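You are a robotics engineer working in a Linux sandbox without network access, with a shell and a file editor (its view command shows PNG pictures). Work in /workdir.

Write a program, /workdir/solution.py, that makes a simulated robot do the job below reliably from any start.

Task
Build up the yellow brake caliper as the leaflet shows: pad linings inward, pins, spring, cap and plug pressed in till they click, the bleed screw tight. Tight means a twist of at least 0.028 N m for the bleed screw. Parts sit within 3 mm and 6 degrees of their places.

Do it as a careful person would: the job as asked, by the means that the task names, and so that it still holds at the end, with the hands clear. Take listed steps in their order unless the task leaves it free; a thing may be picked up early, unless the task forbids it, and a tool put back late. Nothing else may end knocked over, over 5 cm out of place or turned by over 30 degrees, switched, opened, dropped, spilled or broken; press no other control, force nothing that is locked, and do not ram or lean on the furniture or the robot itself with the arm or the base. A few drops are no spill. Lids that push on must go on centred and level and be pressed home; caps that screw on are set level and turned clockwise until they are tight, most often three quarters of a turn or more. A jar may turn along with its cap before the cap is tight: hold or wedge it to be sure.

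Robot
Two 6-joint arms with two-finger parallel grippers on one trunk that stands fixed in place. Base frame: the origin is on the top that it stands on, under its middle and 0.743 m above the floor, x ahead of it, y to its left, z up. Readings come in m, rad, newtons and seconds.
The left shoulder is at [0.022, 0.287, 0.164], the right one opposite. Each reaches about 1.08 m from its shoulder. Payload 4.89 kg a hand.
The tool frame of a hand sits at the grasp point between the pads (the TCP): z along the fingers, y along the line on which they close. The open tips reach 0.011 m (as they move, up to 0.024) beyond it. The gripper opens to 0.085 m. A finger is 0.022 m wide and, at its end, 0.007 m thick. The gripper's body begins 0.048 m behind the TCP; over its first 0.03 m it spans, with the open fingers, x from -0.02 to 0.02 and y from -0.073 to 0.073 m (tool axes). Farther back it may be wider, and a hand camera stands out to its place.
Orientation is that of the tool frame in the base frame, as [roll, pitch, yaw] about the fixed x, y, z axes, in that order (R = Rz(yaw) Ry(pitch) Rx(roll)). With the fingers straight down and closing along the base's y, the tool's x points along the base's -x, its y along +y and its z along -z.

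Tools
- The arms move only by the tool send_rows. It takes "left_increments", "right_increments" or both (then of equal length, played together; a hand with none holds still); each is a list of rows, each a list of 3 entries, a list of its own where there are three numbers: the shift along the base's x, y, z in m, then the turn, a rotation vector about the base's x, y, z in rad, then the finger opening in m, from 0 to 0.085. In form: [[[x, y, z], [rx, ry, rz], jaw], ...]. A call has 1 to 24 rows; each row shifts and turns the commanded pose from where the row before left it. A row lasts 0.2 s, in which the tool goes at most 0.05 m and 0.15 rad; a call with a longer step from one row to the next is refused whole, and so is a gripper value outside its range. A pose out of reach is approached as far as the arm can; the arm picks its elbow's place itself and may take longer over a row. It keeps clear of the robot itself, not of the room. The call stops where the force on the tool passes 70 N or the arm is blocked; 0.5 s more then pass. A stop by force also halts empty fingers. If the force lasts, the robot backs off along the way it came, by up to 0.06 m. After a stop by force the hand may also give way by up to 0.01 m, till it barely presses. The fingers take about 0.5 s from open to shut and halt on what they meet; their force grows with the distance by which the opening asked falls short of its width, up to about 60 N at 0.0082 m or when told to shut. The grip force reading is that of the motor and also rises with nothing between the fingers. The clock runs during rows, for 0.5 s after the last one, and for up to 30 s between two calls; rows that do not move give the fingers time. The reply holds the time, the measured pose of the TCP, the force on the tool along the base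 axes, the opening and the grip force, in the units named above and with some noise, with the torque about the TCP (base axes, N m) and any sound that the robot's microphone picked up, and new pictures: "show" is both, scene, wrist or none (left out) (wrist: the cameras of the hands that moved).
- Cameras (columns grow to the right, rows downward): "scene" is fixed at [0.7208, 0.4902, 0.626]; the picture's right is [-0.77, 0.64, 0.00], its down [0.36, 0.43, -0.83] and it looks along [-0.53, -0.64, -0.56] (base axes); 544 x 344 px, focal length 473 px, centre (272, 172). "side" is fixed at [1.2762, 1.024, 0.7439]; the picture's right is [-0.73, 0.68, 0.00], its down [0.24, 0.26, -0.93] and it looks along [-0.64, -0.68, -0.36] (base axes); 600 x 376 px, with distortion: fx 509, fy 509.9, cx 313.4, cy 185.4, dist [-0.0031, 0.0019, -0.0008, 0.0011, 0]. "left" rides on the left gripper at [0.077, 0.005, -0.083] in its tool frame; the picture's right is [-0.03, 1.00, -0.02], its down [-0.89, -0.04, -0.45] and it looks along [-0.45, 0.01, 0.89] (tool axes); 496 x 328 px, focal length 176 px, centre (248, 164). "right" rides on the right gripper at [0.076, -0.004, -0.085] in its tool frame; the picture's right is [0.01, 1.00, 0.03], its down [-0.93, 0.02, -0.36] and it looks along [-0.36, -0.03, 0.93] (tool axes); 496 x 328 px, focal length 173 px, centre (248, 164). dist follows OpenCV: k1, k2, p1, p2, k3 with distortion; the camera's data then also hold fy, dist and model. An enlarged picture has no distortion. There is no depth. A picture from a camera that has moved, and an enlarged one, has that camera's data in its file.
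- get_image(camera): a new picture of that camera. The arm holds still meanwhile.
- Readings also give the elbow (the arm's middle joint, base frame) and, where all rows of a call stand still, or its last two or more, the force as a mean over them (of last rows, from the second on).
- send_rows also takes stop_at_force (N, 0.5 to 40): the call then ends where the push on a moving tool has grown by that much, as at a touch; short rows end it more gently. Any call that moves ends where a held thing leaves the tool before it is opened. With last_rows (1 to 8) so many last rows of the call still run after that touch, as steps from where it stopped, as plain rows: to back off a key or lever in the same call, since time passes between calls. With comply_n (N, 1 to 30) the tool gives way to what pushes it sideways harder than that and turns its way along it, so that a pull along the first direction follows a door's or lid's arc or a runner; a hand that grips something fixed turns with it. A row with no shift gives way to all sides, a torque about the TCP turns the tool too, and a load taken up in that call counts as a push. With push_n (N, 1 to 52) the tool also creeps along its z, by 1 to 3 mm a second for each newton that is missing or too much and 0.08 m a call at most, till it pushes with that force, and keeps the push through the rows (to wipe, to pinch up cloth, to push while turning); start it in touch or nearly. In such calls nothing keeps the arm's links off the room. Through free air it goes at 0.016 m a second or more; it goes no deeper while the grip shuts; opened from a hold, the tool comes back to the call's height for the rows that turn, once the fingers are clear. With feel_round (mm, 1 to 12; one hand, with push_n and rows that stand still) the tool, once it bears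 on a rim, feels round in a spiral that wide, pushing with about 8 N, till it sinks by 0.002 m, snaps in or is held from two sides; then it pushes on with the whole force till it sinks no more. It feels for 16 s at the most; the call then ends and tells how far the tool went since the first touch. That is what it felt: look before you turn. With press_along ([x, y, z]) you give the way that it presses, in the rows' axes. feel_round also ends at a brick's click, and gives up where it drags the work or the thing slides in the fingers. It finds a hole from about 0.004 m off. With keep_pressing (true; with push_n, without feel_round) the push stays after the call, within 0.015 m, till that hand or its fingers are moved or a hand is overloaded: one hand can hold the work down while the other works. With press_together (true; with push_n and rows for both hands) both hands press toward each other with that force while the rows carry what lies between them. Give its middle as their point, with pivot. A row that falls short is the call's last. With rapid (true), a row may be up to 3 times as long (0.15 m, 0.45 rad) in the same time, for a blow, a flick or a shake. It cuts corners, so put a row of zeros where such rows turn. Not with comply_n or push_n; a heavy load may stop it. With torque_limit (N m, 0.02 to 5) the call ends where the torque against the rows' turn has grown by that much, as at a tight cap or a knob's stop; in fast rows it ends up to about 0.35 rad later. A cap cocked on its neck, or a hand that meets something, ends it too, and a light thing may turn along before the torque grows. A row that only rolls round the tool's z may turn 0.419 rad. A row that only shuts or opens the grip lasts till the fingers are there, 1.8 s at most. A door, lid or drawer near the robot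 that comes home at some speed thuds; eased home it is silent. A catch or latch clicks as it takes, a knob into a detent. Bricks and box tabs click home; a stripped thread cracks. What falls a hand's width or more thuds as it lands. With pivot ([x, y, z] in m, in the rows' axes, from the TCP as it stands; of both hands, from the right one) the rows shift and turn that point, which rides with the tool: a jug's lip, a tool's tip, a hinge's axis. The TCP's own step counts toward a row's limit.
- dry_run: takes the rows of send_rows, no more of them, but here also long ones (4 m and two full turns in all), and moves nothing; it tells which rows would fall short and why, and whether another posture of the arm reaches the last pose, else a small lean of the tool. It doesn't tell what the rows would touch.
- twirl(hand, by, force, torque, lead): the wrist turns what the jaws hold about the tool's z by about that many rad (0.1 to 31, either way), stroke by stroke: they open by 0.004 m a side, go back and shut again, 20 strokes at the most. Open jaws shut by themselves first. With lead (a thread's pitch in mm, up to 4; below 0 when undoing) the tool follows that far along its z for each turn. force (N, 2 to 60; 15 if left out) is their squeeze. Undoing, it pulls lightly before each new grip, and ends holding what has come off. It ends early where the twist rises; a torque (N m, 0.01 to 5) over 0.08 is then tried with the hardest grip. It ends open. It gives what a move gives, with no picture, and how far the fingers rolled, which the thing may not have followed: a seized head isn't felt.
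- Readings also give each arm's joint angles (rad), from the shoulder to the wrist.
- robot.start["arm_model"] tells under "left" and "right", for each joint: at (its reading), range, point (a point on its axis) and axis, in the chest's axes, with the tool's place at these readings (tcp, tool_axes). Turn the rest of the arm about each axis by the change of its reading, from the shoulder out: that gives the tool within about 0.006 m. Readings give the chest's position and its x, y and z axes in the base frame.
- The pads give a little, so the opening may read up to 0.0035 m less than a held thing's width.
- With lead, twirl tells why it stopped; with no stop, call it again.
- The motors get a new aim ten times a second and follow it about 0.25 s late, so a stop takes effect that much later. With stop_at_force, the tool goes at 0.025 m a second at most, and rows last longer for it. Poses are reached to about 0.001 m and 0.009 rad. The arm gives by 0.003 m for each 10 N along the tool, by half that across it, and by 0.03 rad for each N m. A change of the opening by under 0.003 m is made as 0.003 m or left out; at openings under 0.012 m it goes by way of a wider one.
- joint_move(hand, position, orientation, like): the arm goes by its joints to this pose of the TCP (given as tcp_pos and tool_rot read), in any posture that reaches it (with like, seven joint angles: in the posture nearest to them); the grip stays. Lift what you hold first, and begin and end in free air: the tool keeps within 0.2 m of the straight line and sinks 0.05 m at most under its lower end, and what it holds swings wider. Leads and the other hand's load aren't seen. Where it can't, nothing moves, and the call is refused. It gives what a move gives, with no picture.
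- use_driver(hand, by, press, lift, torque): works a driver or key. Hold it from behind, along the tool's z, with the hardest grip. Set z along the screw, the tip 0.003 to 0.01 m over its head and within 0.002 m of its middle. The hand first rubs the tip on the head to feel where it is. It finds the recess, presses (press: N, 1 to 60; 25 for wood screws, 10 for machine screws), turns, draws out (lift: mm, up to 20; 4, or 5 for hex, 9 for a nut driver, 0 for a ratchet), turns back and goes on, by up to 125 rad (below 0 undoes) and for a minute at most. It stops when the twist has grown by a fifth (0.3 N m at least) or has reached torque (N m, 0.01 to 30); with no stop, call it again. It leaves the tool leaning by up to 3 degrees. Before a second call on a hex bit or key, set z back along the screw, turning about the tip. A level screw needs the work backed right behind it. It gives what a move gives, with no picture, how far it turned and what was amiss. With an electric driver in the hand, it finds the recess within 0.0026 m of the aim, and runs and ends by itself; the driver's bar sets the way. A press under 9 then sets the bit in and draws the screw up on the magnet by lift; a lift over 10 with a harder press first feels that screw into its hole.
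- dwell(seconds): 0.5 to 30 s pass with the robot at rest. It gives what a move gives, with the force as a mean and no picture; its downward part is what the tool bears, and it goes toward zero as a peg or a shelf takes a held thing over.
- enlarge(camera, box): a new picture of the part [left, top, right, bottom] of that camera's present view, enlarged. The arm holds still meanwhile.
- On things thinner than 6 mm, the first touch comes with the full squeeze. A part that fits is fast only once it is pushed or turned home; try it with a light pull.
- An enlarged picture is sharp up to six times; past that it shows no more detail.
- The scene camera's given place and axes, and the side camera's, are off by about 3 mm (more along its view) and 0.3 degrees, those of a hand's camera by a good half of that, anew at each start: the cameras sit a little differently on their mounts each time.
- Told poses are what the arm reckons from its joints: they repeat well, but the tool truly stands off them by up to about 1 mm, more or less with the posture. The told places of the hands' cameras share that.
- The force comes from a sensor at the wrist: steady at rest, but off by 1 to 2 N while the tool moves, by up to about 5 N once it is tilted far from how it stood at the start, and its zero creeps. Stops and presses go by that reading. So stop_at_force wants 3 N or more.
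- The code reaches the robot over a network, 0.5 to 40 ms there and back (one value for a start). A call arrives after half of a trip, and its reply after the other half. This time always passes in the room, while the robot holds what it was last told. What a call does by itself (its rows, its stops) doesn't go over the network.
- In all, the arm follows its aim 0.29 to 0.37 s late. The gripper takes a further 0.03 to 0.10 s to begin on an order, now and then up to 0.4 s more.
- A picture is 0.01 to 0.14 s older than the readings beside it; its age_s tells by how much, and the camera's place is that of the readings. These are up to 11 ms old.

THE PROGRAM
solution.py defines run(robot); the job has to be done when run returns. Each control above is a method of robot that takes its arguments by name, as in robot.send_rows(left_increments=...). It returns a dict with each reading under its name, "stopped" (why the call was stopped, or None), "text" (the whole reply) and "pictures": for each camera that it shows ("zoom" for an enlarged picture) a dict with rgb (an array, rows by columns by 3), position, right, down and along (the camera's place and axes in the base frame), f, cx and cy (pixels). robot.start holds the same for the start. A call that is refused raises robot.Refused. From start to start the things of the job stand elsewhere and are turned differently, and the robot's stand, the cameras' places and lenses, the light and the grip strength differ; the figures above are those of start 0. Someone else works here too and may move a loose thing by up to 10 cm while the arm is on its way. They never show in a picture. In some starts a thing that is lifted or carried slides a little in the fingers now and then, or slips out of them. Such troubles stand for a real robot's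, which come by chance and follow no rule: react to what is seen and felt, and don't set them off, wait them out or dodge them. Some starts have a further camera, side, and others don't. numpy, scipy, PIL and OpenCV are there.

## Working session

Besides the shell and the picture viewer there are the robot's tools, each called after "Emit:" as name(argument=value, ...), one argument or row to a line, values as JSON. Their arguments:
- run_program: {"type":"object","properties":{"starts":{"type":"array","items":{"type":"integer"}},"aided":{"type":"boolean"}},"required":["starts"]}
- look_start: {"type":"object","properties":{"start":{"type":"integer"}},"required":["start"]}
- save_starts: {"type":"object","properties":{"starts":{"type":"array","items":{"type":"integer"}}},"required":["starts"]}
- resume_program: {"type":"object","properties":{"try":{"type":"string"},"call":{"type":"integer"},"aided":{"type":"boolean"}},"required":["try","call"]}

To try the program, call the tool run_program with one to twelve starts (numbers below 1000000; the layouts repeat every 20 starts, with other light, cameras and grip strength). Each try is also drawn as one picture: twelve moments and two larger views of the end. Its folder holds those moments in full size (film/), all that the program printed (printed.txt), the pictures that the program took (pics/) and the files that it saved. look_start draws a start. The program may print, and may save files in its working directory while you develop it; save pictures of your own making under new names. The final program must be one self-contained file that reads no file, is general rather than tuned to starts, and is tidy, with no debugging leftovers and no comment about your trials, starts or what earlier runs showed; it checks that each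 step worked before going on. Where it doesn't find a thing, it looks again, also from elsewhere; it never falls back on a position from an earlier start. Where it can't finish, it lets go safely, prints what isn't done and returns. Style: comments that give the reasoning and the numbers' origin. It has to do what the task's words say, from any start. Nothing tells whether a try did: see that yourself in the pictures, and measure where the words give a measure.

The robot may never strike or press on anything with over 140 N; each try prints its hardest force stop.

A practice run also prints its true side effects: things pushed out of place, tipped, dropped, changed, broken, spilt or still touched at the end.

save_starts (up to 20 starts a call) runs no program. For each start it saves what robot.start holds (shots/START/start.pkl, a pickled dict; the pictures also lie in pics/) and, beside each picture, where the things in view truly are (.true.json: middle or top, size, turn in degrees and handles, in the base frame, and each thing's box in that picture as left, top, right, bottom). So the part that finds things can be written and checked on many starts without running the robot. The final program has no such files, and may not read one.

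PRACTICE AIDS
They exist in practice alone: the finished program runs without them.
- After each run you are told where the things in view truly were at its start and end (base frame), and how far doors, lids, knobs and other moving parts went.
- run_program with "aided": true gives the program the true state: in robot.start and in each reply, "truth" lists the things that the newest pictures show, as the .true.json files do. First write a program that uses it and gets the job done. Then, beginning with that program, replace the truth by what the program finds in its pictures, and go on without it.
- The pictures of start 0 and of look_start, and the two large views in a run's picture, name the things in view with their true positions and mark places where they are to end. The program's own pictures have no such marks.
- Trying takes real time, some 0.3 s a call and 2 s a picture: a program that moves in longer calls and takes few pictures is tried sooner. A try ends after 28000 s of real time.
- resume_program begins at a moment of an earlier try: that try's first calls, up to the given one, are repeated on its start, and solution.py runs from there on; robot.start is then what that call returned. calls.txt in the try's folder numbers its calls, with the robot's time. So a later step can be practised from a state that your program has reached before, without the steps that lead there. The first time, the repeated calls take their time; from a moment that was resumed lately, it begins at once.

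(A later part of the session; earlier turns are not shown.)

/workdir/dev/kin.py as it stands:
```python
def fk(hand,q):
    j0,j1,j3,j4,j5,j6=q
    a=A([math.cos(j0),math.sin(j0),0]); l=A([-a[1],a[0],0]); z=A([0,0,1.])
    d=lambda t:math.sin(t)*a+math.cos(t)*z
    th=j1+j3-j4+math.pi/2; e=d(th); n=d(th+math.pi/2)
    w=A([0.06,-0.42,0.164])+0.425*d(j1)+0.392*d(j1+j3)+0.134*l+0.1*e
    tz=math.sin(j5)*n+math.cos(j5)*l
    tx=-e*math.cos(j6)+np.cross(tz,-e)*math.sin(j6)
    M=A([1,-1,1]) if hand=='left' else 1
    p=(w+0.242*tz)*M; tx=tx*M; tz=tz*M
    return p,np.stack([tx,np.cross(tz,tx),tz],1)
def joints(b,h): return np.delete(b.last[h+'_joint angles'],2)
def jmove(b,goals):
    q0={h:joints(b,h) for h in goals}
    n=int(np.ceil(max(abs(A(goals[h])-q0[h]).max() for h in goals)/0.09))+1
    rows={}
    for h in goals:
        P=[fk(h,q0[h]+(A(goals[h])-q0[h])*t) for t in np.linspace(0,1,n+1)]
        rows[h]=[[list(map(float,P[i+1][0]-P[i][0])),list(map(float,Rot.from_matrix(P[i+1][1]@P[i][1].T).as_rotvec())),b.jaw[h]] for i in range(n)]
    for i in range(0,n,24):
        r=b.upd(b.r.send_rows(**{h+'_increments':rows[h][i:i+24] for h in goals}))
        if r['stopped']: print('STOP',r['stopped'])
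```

View /workdir/v/m.png

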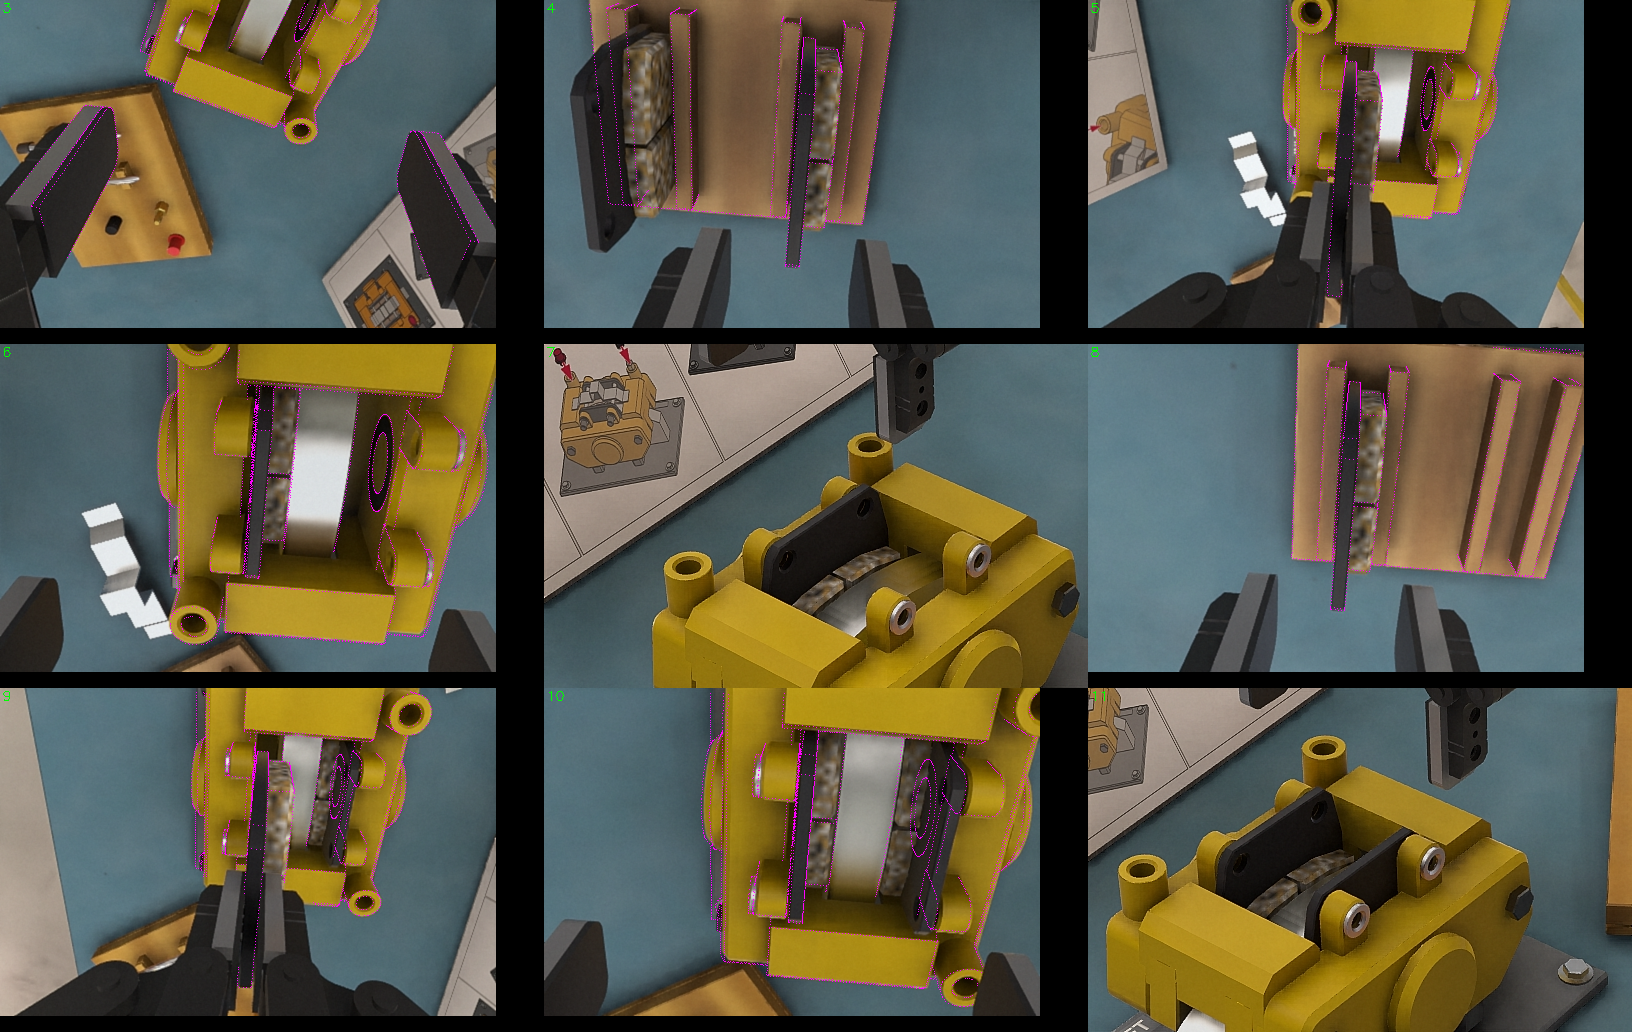

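```bash
cd /workdir && ls . src dev runs && cat mk.sh && cat src/a_head.py src/b_shape.py
```

```text
.:
dev
mk.sh
mont.py
pics
runs
shots
solution.py
src
start0
v

dev:
base.py
block_fit.pkl
cal_fit.pkl
cal_fit2.pkl
e1.py
e2.py
e3.py
e4.py
e5.py
fingers2.pkl
fitdims.py
kin.py
m_block.py
m_cal.py
m_cal2.py
m_fing.py
m_rack.py
m_rack2.py
mech.py
survey2.pkl
sv.py
t2.py
tri.py
ut.py

runs:
002_start2
003_start2
005_start2
006_start10
006_start19
006_start6
006_start7
007_start2
008_start2
009_start2

src:
a_head.py
b_shape.py
c_models.py
d_vision.py
cat src/a_head.py src/b_shape.py src/c_models.py src/d_vision.py dev/base.py dev/kin.py dev/mech.py dev/$1 > solution.py
"""Builds up the yellow brake caliper: pads, pins, spring, bleed screw, inlet plug, dust cap."""
import functools
import itertools
import math

import cv2
import numpy as np
from scipy.spatial import ConvexHull
from scipy.spatial.transform import Rotation

MM = 0.001
DEG = math.pi / 180
X, Y, Z = np.eye(3)
ZERO = np.zeros(3)
HANDS = ("left", "right")


class Trouble(Exception):
    """A step did not work out as it should; the text says what was seen or felt."""


# ---------------------------------------------------------------------------------------------
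# Poses
# ---------------------------------------------------------------------------------------------

def norm(v):
    return float(np.linalg.norm(v))


def unit(v):
    return v / np.maximum(np.linalg.norm(v, axis=-1, keepdims=True), 1e-12)


def wrap(angle):
    return (angle + math.pi) % (2 * math.pi) - math.pi


def turn(vector):
    """The matrix of a rotation vector."""
    return cv2.Rodrigues(np.asarray(vector, float))[0]


def turn_between(first, second):
    """The rotation vector, about the base's axes, that takes one orientation into the other."""
    return Rotation.from_matrix(second @ first.T).as_rotvec()


class Pose:
    """A frame: its origin p, its axes as the columns of R, and the size s of what it carries."""

    def __init__(self, p=ZERO, R=np.eye(3), s=1.0):
        self.p, self.R, self.s = np.array(p, float), np.array(R, float), float(s)

    def __matmul__(self, inner):
        return Pose(self.out(inner.p), self.R @ inner.R, self.s * inner.s)

    def out(self, points):
        """Points given in this frame, in the frame around it."""
        return self.p + self.s * np.asarray(points, float) @ self.R.T

    def into(self, points):
        return (np.asarray(points, float) - self.p) @ self.R / self.s

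    def inverse(self):
        return Pose(self.into(ZERO), self.R.T, 1 / self.s)

    def shifted(self, by):
        return Pose(self.p + by, self.R, self.s)

    @property
    def yaw(self):
        return math.atan2(self.R[1, 0], self.R[0, 0])

    @property
    def lean(self):
        """The angle between this frame's z and the vertical."""
        return math.acos(np.clip(self.R[2, 2], -1, 1))


def upright(p, yaw, s=1.0):
    return Pose(p, turn(yaw * Z), s)


def pointing_down(yaw):
    """The tool's axes with the fingers straight down and the camera's side facing along yaw."""
    return turn(yaw * Z) @ np.diag([1.0, -1.0, -1.0])


# ---------------------------------------------------------------------------------------------
# Shapes: things as sets of convex solids, from which their visible edges follow
# ---------------------------------------------------------------------------------------------

def box(xs, ys, zs):
    return np.array(list(itertools.product(xs, ys, zs)), float)


def prism(outline, ys):
    """An outline in the x-z plane, drawn out along y."""
    return np.array([(x, y, z) for x, z in outline for y in ys], float)


def circle(centre, axis, radius, corners=32):
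    """A circle about the x (0), y (1) or z (2) axis."""
    angles = np.arange(corners) * 2 * math.pi / corners
    points = np.tile(np.array(centre, float), (corners, 1))
    points[:, (axis + 1) % 3] += radius * np.cos(angles)
    points[:, (axis + 2) % 3] += radius * np.sin(angles)
    return points


def turned(centre, axis, profile, corners=32):
    """A convex turned part; profile lists (place along the axis, radius)."""
    return np.vstack([circle(np.array(centre, float) + at * np.eye(3)[axis], axis, radius, corners)
                      for at, radius in profile])


def mirrored(outline):
    return list(outline) + [(-x, z) for x, z in outline]


class Shape:
    """solids: corner lists in mm. loops: (closed line, the way it faces), such as a hole's rim.
    blinds: solids that hide what is behind them but whose own edges are too soft to measure."""

    def __init__(self, solids, loops=(), blinds=()):
        edges, self.hulls = [], []
        for number, corners in enumerate(list(solids) + list(blinds)):
            hull = ConvexHull(corners * MM)
            middle = hull.points.mean(0)
            reach = np.linalg.norm(hull.points - middle, axis=1).max()
            self.hulls.append((np.unique(hull.equations.round(7), axis=0), middle, reach))
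            if number >= len(solids):
                continue
            normals = hull.equations[:, :3]
            for i, triangle in enumerate(hull.simplices):
                for k, j in enumerate(hull.neighbors[i]):
                    if j > i and normals[i] @ normals[j] < 0.99999:
                        edges.append((*hull.points[np.delete(triangle, k)], normals[i], normals[j]))
        self.corners = np.vstack(list(solids) + list(blinds)) * MM
        # Faces that meet at under 25 degrees belong to a round surface: only its outline shows.
        sharp = [first @ second < math.cos(25 * DEG) for _, _, first, second in edges]
        for line, facing in loops:
            edges += [(a, b, facing, facing) for a, b in zip(line * MM, np.roll(line * MM, 1, 0))]
            sharp += [True] * len(line)
        self.start, self.end, self.face_a, self.face_b = (np.array(v) for v in zip(*edges))
        self.sharp = np.array(sharp)

    def hides(self, eye, points, grown=-0.05 * MM):
        """Which points are hidden from the eye by this shape, grown by so much all round."""
        hidden = np.zeros(len(points), bool)
        rays = eye - points
        ways = unit(rays)
        for planes, middle, reach in self.hulls:
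            passing = np.linalg.norm(np.cross(middle - points, ways), axis=1)
            near = np.flatnonzero(~hidden & (passing < reach + 2 * max(grown, 0)))
            if not len(near):
                continue
            height = points[near] @ planes[:, :3].T + planes[:, 3] - grown
            climb = rays[near] @ planes[:, :3].T + 1e-12
            crossing = -height / climb
            enters = np.where(climb < 0, crossing, 0).max(1).clip(0)
            leaves = np.where(climb > 0, crossing, 1).min(1).clip(None, 1)
            hidden[near] = enters < leaves
        return hidden

    def edges(self, eye, spacing):
        """Points along the edges that show from the eye, and the edges' directions there."""
        front_a = np.sum((eye - self.start) * self.face_a, 1) > 0
        front_b = np.sum((eye - self.start) * self.face_b, 1) > 0
        shown = (front_a != front_b) | (self.sharp & front_a)
        start, run = self.start[shown], (self.end - self.start)[shown]
        lengths = np.linalg.norm(run, axis=1)
        ends = np.cumsum(lengths)
        marks = np.arange(spacing / 2, ends[-1], spacing)
        edge = np.searchsorted(ends, marks)
        points = start[edge] + run[edge] * (1 - (ends[edge] - marks) / lengths[edge])[:, None]
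        seen = ~self.hides(eye, points)
        return points[seen], unit(run[edge][seen])
```

```bash
cd /workdir && cat src/c_models.py src/d_vision.py
```

```text
# All measures below are in mm at size 1 and were taken from calibrated close-up pictures. The
# caliper, its parts and their holders share one size factor, which is measured at run time.

# Caliper: origin on the bench under its middle, x along the disc, y the way that the pins go in.
BOSS_X, BOSS_Y, BOSS_TOP = 53.45, 43.95, 100.8
PIN_X, PIN_Z, WASHER_Y = 22.95, 95.15, -40.05
WALL_Y, DISC_Y, BRIDGE_TOP = 26.5, 10.7, 91.5


def caliper_shape():
    def wall(inset, top):
        return mirrored([(66.7 - inset / 2, top), (69.7 - inset, top - 3 + inset / 2),
                         (69.7 - inset, 45.4), (46.9 - inset / 2, 23.4 + inset)])

    arc = [(130 * math.sin(a), 130 * math.cos(a) - 57.55) for a in np.linspace(-0.32, 0.32, 13)]
    solids = [prism(arc + mirrored([(40, 24)]), (-DISC_Y, DISC_Y)),
              box((-100.25, 100.25), (-71.7, 71.7), (0, 6))]
    blinds = [box((-45, 45), (-30, 30), (23, 32)), box((-88, 88), (-11, 11), (6, 45))]
    loops = []
    for side in (-1, 1):
        boss, washer = (side * BOSS_X, BOSS_Y, 0), (side * PIN_X, 0, PIN_Z)
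        bridge = [(39.5, BRIDGE_TOP), (63, BRIDGE_TOP), (68.7, 85.8), (68.7, 76), (37, 76), (37, 86)]
        solids += [
            turned(boss, 2, [(70, 9.3), (BOSS_TOP, 9.3)]),
            turned(washer, 1, [(-38.4, 6.8), (WASHER_Y, 6.8)]),
            prism([(side * x, z) for x, z in bridge], (-32.5, 32.5)),
            np.vstack([prism(wall(0, 78.8), [side * 26.6]), prism(wall(2, 79.15), [side * 53.45]),
                       prism(wall(0, 81.15), [side * 29.5, side * 51.45])]),
            turned((0, 0, 53.5), 1, [(side * 45, 24.8), (side * 58.2, 24.8), (side * 62.1, 21)])]
        blinds.append(box((side * 36.9, side * 69), (-30, 30), (29, 77)))
        loops += [(circle((side * BOSS_X, BOSS_Y, BOSS_TOP), 2, 4.9), Z),
                  (circle((side * PIN_X, WASHER_Y, PIN_Z), 1, 4.25), -Y)]
        loops += [(circle((0, side * WALL_Y, 53.5), 1, r), -side * Y) for r in (20.4, 12.75)]
        for end in (-1, 1):
            lug_ys = (end * WALL_Y, end * 38.3)
            solids += [
                np.vstack([turned(washer, 1, [(y, 7) for y in lug_ys]),
                           box((side * PIN_X - 7, side * PIN_X + 7), lug_ys, [77])]),
                turned((side * 57.4, 0, 62.45), 1, [(end * 53, 7.15), (end * 56.7, 7.15)], 12)[1::2]]
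            loops.append((circle((side * 90.2, end * 61.1, 7), 2, 7.8), Z))
    return Shape(solids, loops, blinds)


# Pad: origin at the top of the back plate, in the middle; the lining faces -y.
PAD_HEIGHT, PLATE_HALF, LINING_Y = 71.6, 2.36, -11.9


def pad_shape():
    plate = mirrored([(32.3, -PAD_HEIGHT), (35.85, -68), (35.85, -24.2), (31.55, -5.2), (26.85, 0)])
    lining = [(0.9, -71), (29.7, -71), (31.8, -69), (31.8, -32.8), (22.3, -29.5), (0.9, -27.1)]
    return Shape([prism(plate, (-PLATE_HALF, PLATE_HALF))] +
                 [prism([(side * x, z) for x, z in lining], (LINING_Y, -PLATE_HALF))
                  for side in (-1, 1)])


# Rack and block: origin on the bench under the middle. The places on them are those of the parts'
# own origins.
RACK_SLOT_Y, RACK_FLOOR = 33.4, 12.3
BLOCK_TOP, CRADLE_XS, CRADLE_Y, CRADLE_Z = 18.5, (-71.25, -23.35), -40.55, 31.35


def rack_shape():
    rails = [box((-42.8, 42.8), (slot * RACK_SLOT_Y + side * 8.7, slot * RACK_SLOT_Y + side * 15.7),
                 (11, 27.6)) for slot in (-1, 1) for side in (-1, 1)]
    return Shape([box((-52.55, 52.55), (-62.15, 62.15), (0, RACK_FLOOR))] + rails)


def block_shape():
    posts = [box((x + side * 3.4, x + side * 10.1), (end * 20.3, end * 27.4), (17, 31.95))
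             for x in CRADLE_XS for side in (-1, 1) for end in (-1, 1)]
    return Shape([box((-100.2, 100.2), (-71.25, 71.25), (0, BLOCK_TOP))] + posts)


# Spring: origin under its middle, level with its feet; x along it. Only the upper face shines,
# so the sheet is drawn thinner than it is.
SPRING_HEIGHT = 26.2


def spring_shape():
    half = [(7.35, SPRING_HEIGHT), (9.15, 9.9), (30.9, 9.9), (38.4, 1.3), (48.1, 1.3)]
    line = np.array([(-x, z) for x, z in half[::-1]] + half)
    strips = [(a, b, unit(b - a)[::-1] * (0.2, -0.2)) for a, b in zip(line, line[1:])]
    return Shape([prism([a, b, b + under, a + under], (-10.55, 10.55)) for a, b, under in strips])


# Pin: origin where the shank leaves the head, x towards the point.
PIN_LENGTH, HEAD_LENGTH = 80.0, 11.0
PIN = Shape([turned(ZERO, 0, [(0, 2.5), (75, 2.5), (PIN_LENGTH, 1)]),
             turned(ZERO, 0, [(-HEAD_LENGTH, 4.55), (0, 4.55)])])

# Screw, plug and cap: origin in the middle of the top, z up.
SCREW_LENGTH, PLUG_LENGTH, CAP_LENGTH = 30.5, 22.7, 14.0
SCREW = Shape([turned(ZERO, 2, [(0, 2.35), (-4.1, 3.45), (-7, 3.45)]),
               turned(ZERO, 2, [(-11, 6.1), (-20.2, 6.1)], 6),
               turned(ZERO, 2, [(-20, 4.1), (-28, 4.1), (-SCREW_LENGTH, 2.5)])],
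              blinds=[turned(ZERO, 2, [(-7, 2.6), (-11, 2.6)], 12)])
PLUG = Shape([turned(ZERO, 2, [(0, 6.2), (-11.5, 6.2)]),
              turned(ZERO, 2, [(-11.5, 8.6), (-13.3, 8.6)]),
              turned(ZERO, 2, [(-13, 4.4), (-PLUG_LENGTH, 4.0)])])
CAP = Shape([turned(ZERO, 2, [(0, 5.3), (-1.5, 6.4), (-CAP_LENGTH, 6.4)])])
CALIPER, PAD, RACK, BLOCK, SPRING = (caliper_shape(), pad_shape(), rack_shape(), block_shape(),
                                     spring_shape())


def finger_reach(gap):
    """How far the fingertips stand beyond the TCP: the linkage swings them out as they shut."""
    return MM * np.interp(gap / MM, [0, 10, 20, 30, 40, 50, 60, 70, 85.3],
                          [24.2, 24.33, 24.0, 23.4, 22.3, 20.8, 18.8, 16.2, 10.96])


@functools.lru_cache(maxsize=None)
def gripper_shape(gap):
    """The gripper in the tool frame. Only the two pads are measured; the linkage just hides."""
    half, tip = gap / MM / 2 * 1.004, finger_reach(gap) / MM
    corner = [(6.05 + 4.95 * math.cos(a), tip - 4.95 + 4.95 * math.sin(a))
              for a in np.linspace(0, math.pi / 2, 6)]
    outline = mirrored([(11, tip - 37.5)] + corner)
    solids, blinds = [], [box((-32, 32), (-40, 40), (-130, -66))]
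    for side in (-1, 1):
        solids += [prism(outline, (side * (half + a), side * (half + b)))
                   for a, b in ((0, 1.56), (1.56, 6.62))]
        knuckle = box((-15, 15), (side * (half + 1), side * (half + 22)), (tip - 60, tip - 39))
        blinds += [box((-8.5, 8.5), (side * (half + 6.8), side * (half + 16)), (tip - 40, tip - 5)),
                   np.vstack([knuckle, box((-21, 21), (side * 5, side * 72), (-90, -62))])]
    return Shape(solids, blinds=blinds)


# ---------------------------------------------------------------------------------------------
# Measuring: a shape's edges are drawn onto those in the pictures, by least squares
# ---------------------------------------------------------------------------------------------

class Camera:
    """Holds how far a camera truly sits from where it is told to, in its own axes."""

    def __init__(self, name, picture):
        self.name = name
        self.f, self.centre = picture["f"], np.array([picture["cx"], picture["cy"]], float)
        self.size = np.array(picture["rgb"].shape[1::-1], float)
        self.error = np.zeros(6)
        # The stated mounting errors: 3 mm (more along the view) and 0.3 degrees, half on a hand.
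        doubt = np.array([3 * MM, 3 * MM, 6 * MM] + [0.3 * DEG] * 3) * (0.6 if name in HANDS else 1)
        self.knowledge = np.diag(doubt ** -2)

    def true_pose(self, told):
        return told @ Pose(self.error[:3], turn(self.error[3:]))


class Shot:
    """One picture. tool and gap tell how the hand stood, where a hand's camera took it."""

    def __init__(self, camera, picture, tool=None, gap=None):
        self.camera, self.tool, self.gap = camera, tool, gap
        self.rgb = np.asarray(picture["rgb"], np.float32)
        self.size = np.array(self.rgb.shape[1::-1])
        # The told centre counts from the picture's corner, an index from its first pixel's middle.
        self.f, self.centre = picture["f"], np.array([picture["cx"], picture["cy"]]) - 0.5
        if picture.get("dist") is not None:
            plain = np.array([[self.f, 0, self.centre[0]], [0, self.f, self.centre[1]], Z])
            lens = plain.copy()
            lens[1, 1] = picture.get("fy", self.f)
            self.rgb = cv2.undistort(self.rgb, lens, np.array(picture["dist"], float), None, plain)
        axes = np.column_stack([picture["right"], picture["down"], picture["along"]])
        self.told = Pose(picture["position"], axes)
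        self.smoothed = {}

    @property
    def pose(self):
        return self.camera.true_pose(self.told)

    def project(self, points):
        local = self.pose.into(points)
        return self.centre + self.f * local[..., :2] / np.maximum(local[..., 2:], 1e-4)

    def inside(self, pixels, border=2):
        return np.all((pixels >= border) & (pixels <= self.size - 1 - border), axis=-1)

    def smooth(self, blur):
        """The blurred picture, and the colour slope per pixel that its grain alone gives."""
        if blur not in self.smoothed:
            image = cv2.GaussianBlur(self.rgb, (0, 0), blur)
            grain = np.median(np.linalg.norm(np.diff(image[::4], axis=1), axis=2))
            self.smoothed[blur] = image, max(float(grain), 0.3 / blur)
        return self.smoothed[blur]

    def fingers(self):
        return Body(gripper_shape(round(self.gap, 4)), Pose(), hand=self.camera.name)


def sample(image, pixels):
    """The picture's values at pixel places of any array shape."""
    flat = np.asarray(pixels, np.float32).reshape(-1, 2).clip(-1e4, 1e4)
    grid = np.vstack([flat, np.zeros((1024 - len(flat) % 1024, 2), np.float32)]).reshape(-1, 1024, 2)
    values = cv2.remap(image, grid, None, cv2.INTER_LINEAR, borderMode=cv2.BORDER_REPLICATE)
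    return values.reshape(-1, *image.shape[2:])[:len(flat)].reshape(
        np.shape(pixels)[:-1] + image.shape[2:])


class Body:
    """A shape at a pose: in the base frame, or in the tool frame of the hand that carries it."""

    def __init__(self, shape, pose, hand=None):
        self.shape, self.pose, self.hand = shape, pose, hand
        self.match = 0.0  # the share of its visible edges that the last fit found in the pictures
        self.points = 0   # how many edge points that was judged on

    def pose_in(self, shot):
        return shot.tool @ self.pose if self.hand else self.pose


def doubt(shift=0.0, rise=0.0, lean=0.0, yaw=0.0, size=0.0):
    """How far a pose may be off before a fit: x, y, z, the turns about them, and the size."""
    return np.array([shift, shift, rise, lean, lean, yaw, size])


def outline(body, shot, others=(), spacing=3.0):
    """The body's visible edge points: in space, in the picture, and the edges' normals there."""
    pose, eye = body.pose_in(shot), shot.pose.p
    metres_per_pixel = norm(pose.out(body.shape.corners.mean(0)) - eye) / shot.f
    points, ways = body.shape.edges(pose.into(eye), spacing * metres_per_pixel)
    points, ways = pose.out(points), ways @ pose.R.T
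    keep = shot.inside(shot.project(points), 3)
    covers = [other for other in others if other is not body and other.hand in (None, shot.camera.name)]
    if shot.tool is not None and body.shape is not shot.fingers().shape:
        covers.append(shot.fingers())
    for cover in covers:
        frame = cover.pose_in(shot)
        keep[keep] = ~cover.shape.hides(frame.into(eye), frame.into(points[keep]))
    points, ways = points[keep], ways[keep]
    pixels = shot.project(points)
    along = unit(shot.project(points + 1e-4 * ways) - pixels)
    return points, pixels, along[:, ::-1] * (1, -1)


def nearest_edges(shot, pixels, normals, reach):
    """Along each normal, the offset in pixels of the likeliest edge, and how clear it is (0..1)."""
    step = max(0.5, reach / 12)
    blur = 0.7 if step < 0.9 else 1.4 if step < 2 else 2.8
    image, grain = shot.smooth(blur)
    count = math.ceil(reach / step) + 2
    offsets = np.arange(-count, count + 1) * step
    along = normals[:, None, ::-1] * (2 * blur, -2 * blur)
    line = pixels[:, None] + offsets[:, None] * normals[:, None]
    before, on, after = (sample(image, line + side * along) for side in (-1, 0, 1))
    profile = (before + on + after) / 3
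    slope = np.linalg.norm(profile[:, 2:] - profile[:, :-2], axis=2) / (2 * step)
    # An edge that crosses ours, or mere texture, changes along ours as well.
    sideways = np.linalg.norm(after - before, axis=2)[:, 2:-2] / (4 * blur)
    offsets = offsets[2:-2]
    left, peak, right = slope[:, :-2], slope[:, 1:-1], slope[:, 2:]
    strength = np.where((peak > left) & (peak >= right), peak - 1.5 * sideways - grain, 0).clip(0)
    best = (np.sqrt(strength) * np.exp(-(offsets / reach) ** 2)).argmax(1)
    left, peak, right, strength = (v[np.arange(len(best)), best] for v in (left, peak, right, strength))
    between = 0.5 * (left - right) / np.minimum(left - 2 * peak + right, -1e-6)
    return offsets[best] + step * between.clip(-0.5, 0.5), (strength / (3 * grain + 1.5 / blur)).clip(0, 1)


def edge_equations(body, shot, others, reach):
    """For each edge point: its miss in pixels, a weight, and how the miss changes with the body's
    7 and the camera's 6 unknowns. The last value is the reach in pixels."""
    pose, camera = body.pose_in(shot), shot.pose
    points, pixels, normals = outline(body, shot, others)
    if not len(points):
        return None
    local = camera.into(points)
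    pixel_reach = max(1.8, reach * shot.f / np.median(local[:, 2]))
    misses, weights = nearest_edges(shot, pixels, normals, pixel_reach)
    pull = np.column_stack([normals, -np.sum(normals * local[:, :2], 1) / local[:, 2]])
    pull *= shot.f / local[:, 2:]
    frame = shot.tool.R if body.hand else np.eye(3)
    push, arm = pull @ camera.R.T @ frame, (points - pose.p) @ frame
    by_body = np.column_stack([push, np.cross(arm, push), np.sum(arm * push, 1)])
    return misses, weights, by_body, np.hstack([-pull, np.cross(pull, local)]), pixel_reach


def fit(body, shots, doubts, reaches, others=(), calibrate=False):
    """Moves the body onto its edges in the shots, searching so far (m) in each round. With
    calibrate, the cameras' mounting errors are solved too, with the finger pads as a gauge."""
    first = body.pose
    cameras = list({shot.camera: None for shot in shots}) if calibrate else []
    errors = [camera.error.copy() for camera in cameras]
    count = 7 + 6 * len(cameras)
    prior = np.zeros((count, count))
    prior[:7, :7] = np.diag(np.maximum(doubts, 1e-7) ** -2.0)
    for i, camera in enumerate(cameras):
        prior[7 + 6 * i:13 + 6 * i, 7 + 6 * i:13 + 6 * i] = camera.knowledge
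    total, system = np.zeros(count), prior
    for reach in reaches:
        blocks = []
        for shot in shots:
            gauges = [shot.fingers()] if calibrate and shot.tool is not None else []
            for thing in [body] + gauges:
                found = edge_equations(thing, shot, others, reach)
                if found is None:
                    continue
                misses, weights, by_body, by_camera, pixel_reach = found
                slopes = np.zeros((len(misses), count))
                slopes[:, :7] = by_body * (thing is body)
                if calibrate:
                    at = 7 + 6 * cameras.index(shot.camera)
                    slopes[:, at:at + 6] = by_camera
                blocks.append((misses, weights, slopes, np.full(len(misses), pixel_reach / 3.5)))
        if not blocks:
            break
        misses, weights, slopes, spread = (np.concatenate(v) for v in zip(*blocks))
        step = np.zeros(count)
        for widen in (3, 2, 1.5, 1, 1, 1):
            # Neighbouring points err alike, so each counts for a ninth; far misses for less.
            trust = weights / (9 * spread ** 2) / (1 + ((misses - slopes @ step) / (widen * spread)) ** 2) ** 2
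            system = slopes.T @ (slopes * trust[:, None]) + prior
            step = np.linalg.solve(system, slopes.T @ (trust * misses) - prior @ total)
        total += step
        body.pose = Pose(first.p + total[:3], turn(total[3:6]) @ first.R, first.s * (1 + total[6]))
        for i, camera in enumerate(cameras):
            camera.error = errors[i] + total[7 + 6 * i:13 + 6 * i]
    for i, camera in enumerate(cameras):
        own = slice(7 + 6 * i, 13 + 6 * i)
        camera.knowledge = np.linalg.inv(np.linalg.inv(system)[own, own])
    return judge(body, shots, others)


def judge(body, shots, others=(), slack=0.35 * MM):
    """Sets and returns the share of the body's edges that lie on an edge in the pictures."""
    hits = [np.zeros(0)]
    for shot in shots:
        found = edge_equations(body, shot, others, 1.5 * slack)
        if found is not None:
            hits.append(found[1] * (np.abs(found[0]) < found[4] / 1.5))
    hits = np.concatenate(hits)
    body.points, body.match = len(hits), float(hits.sum() / max(len(hits), 12))
    return body.match
```

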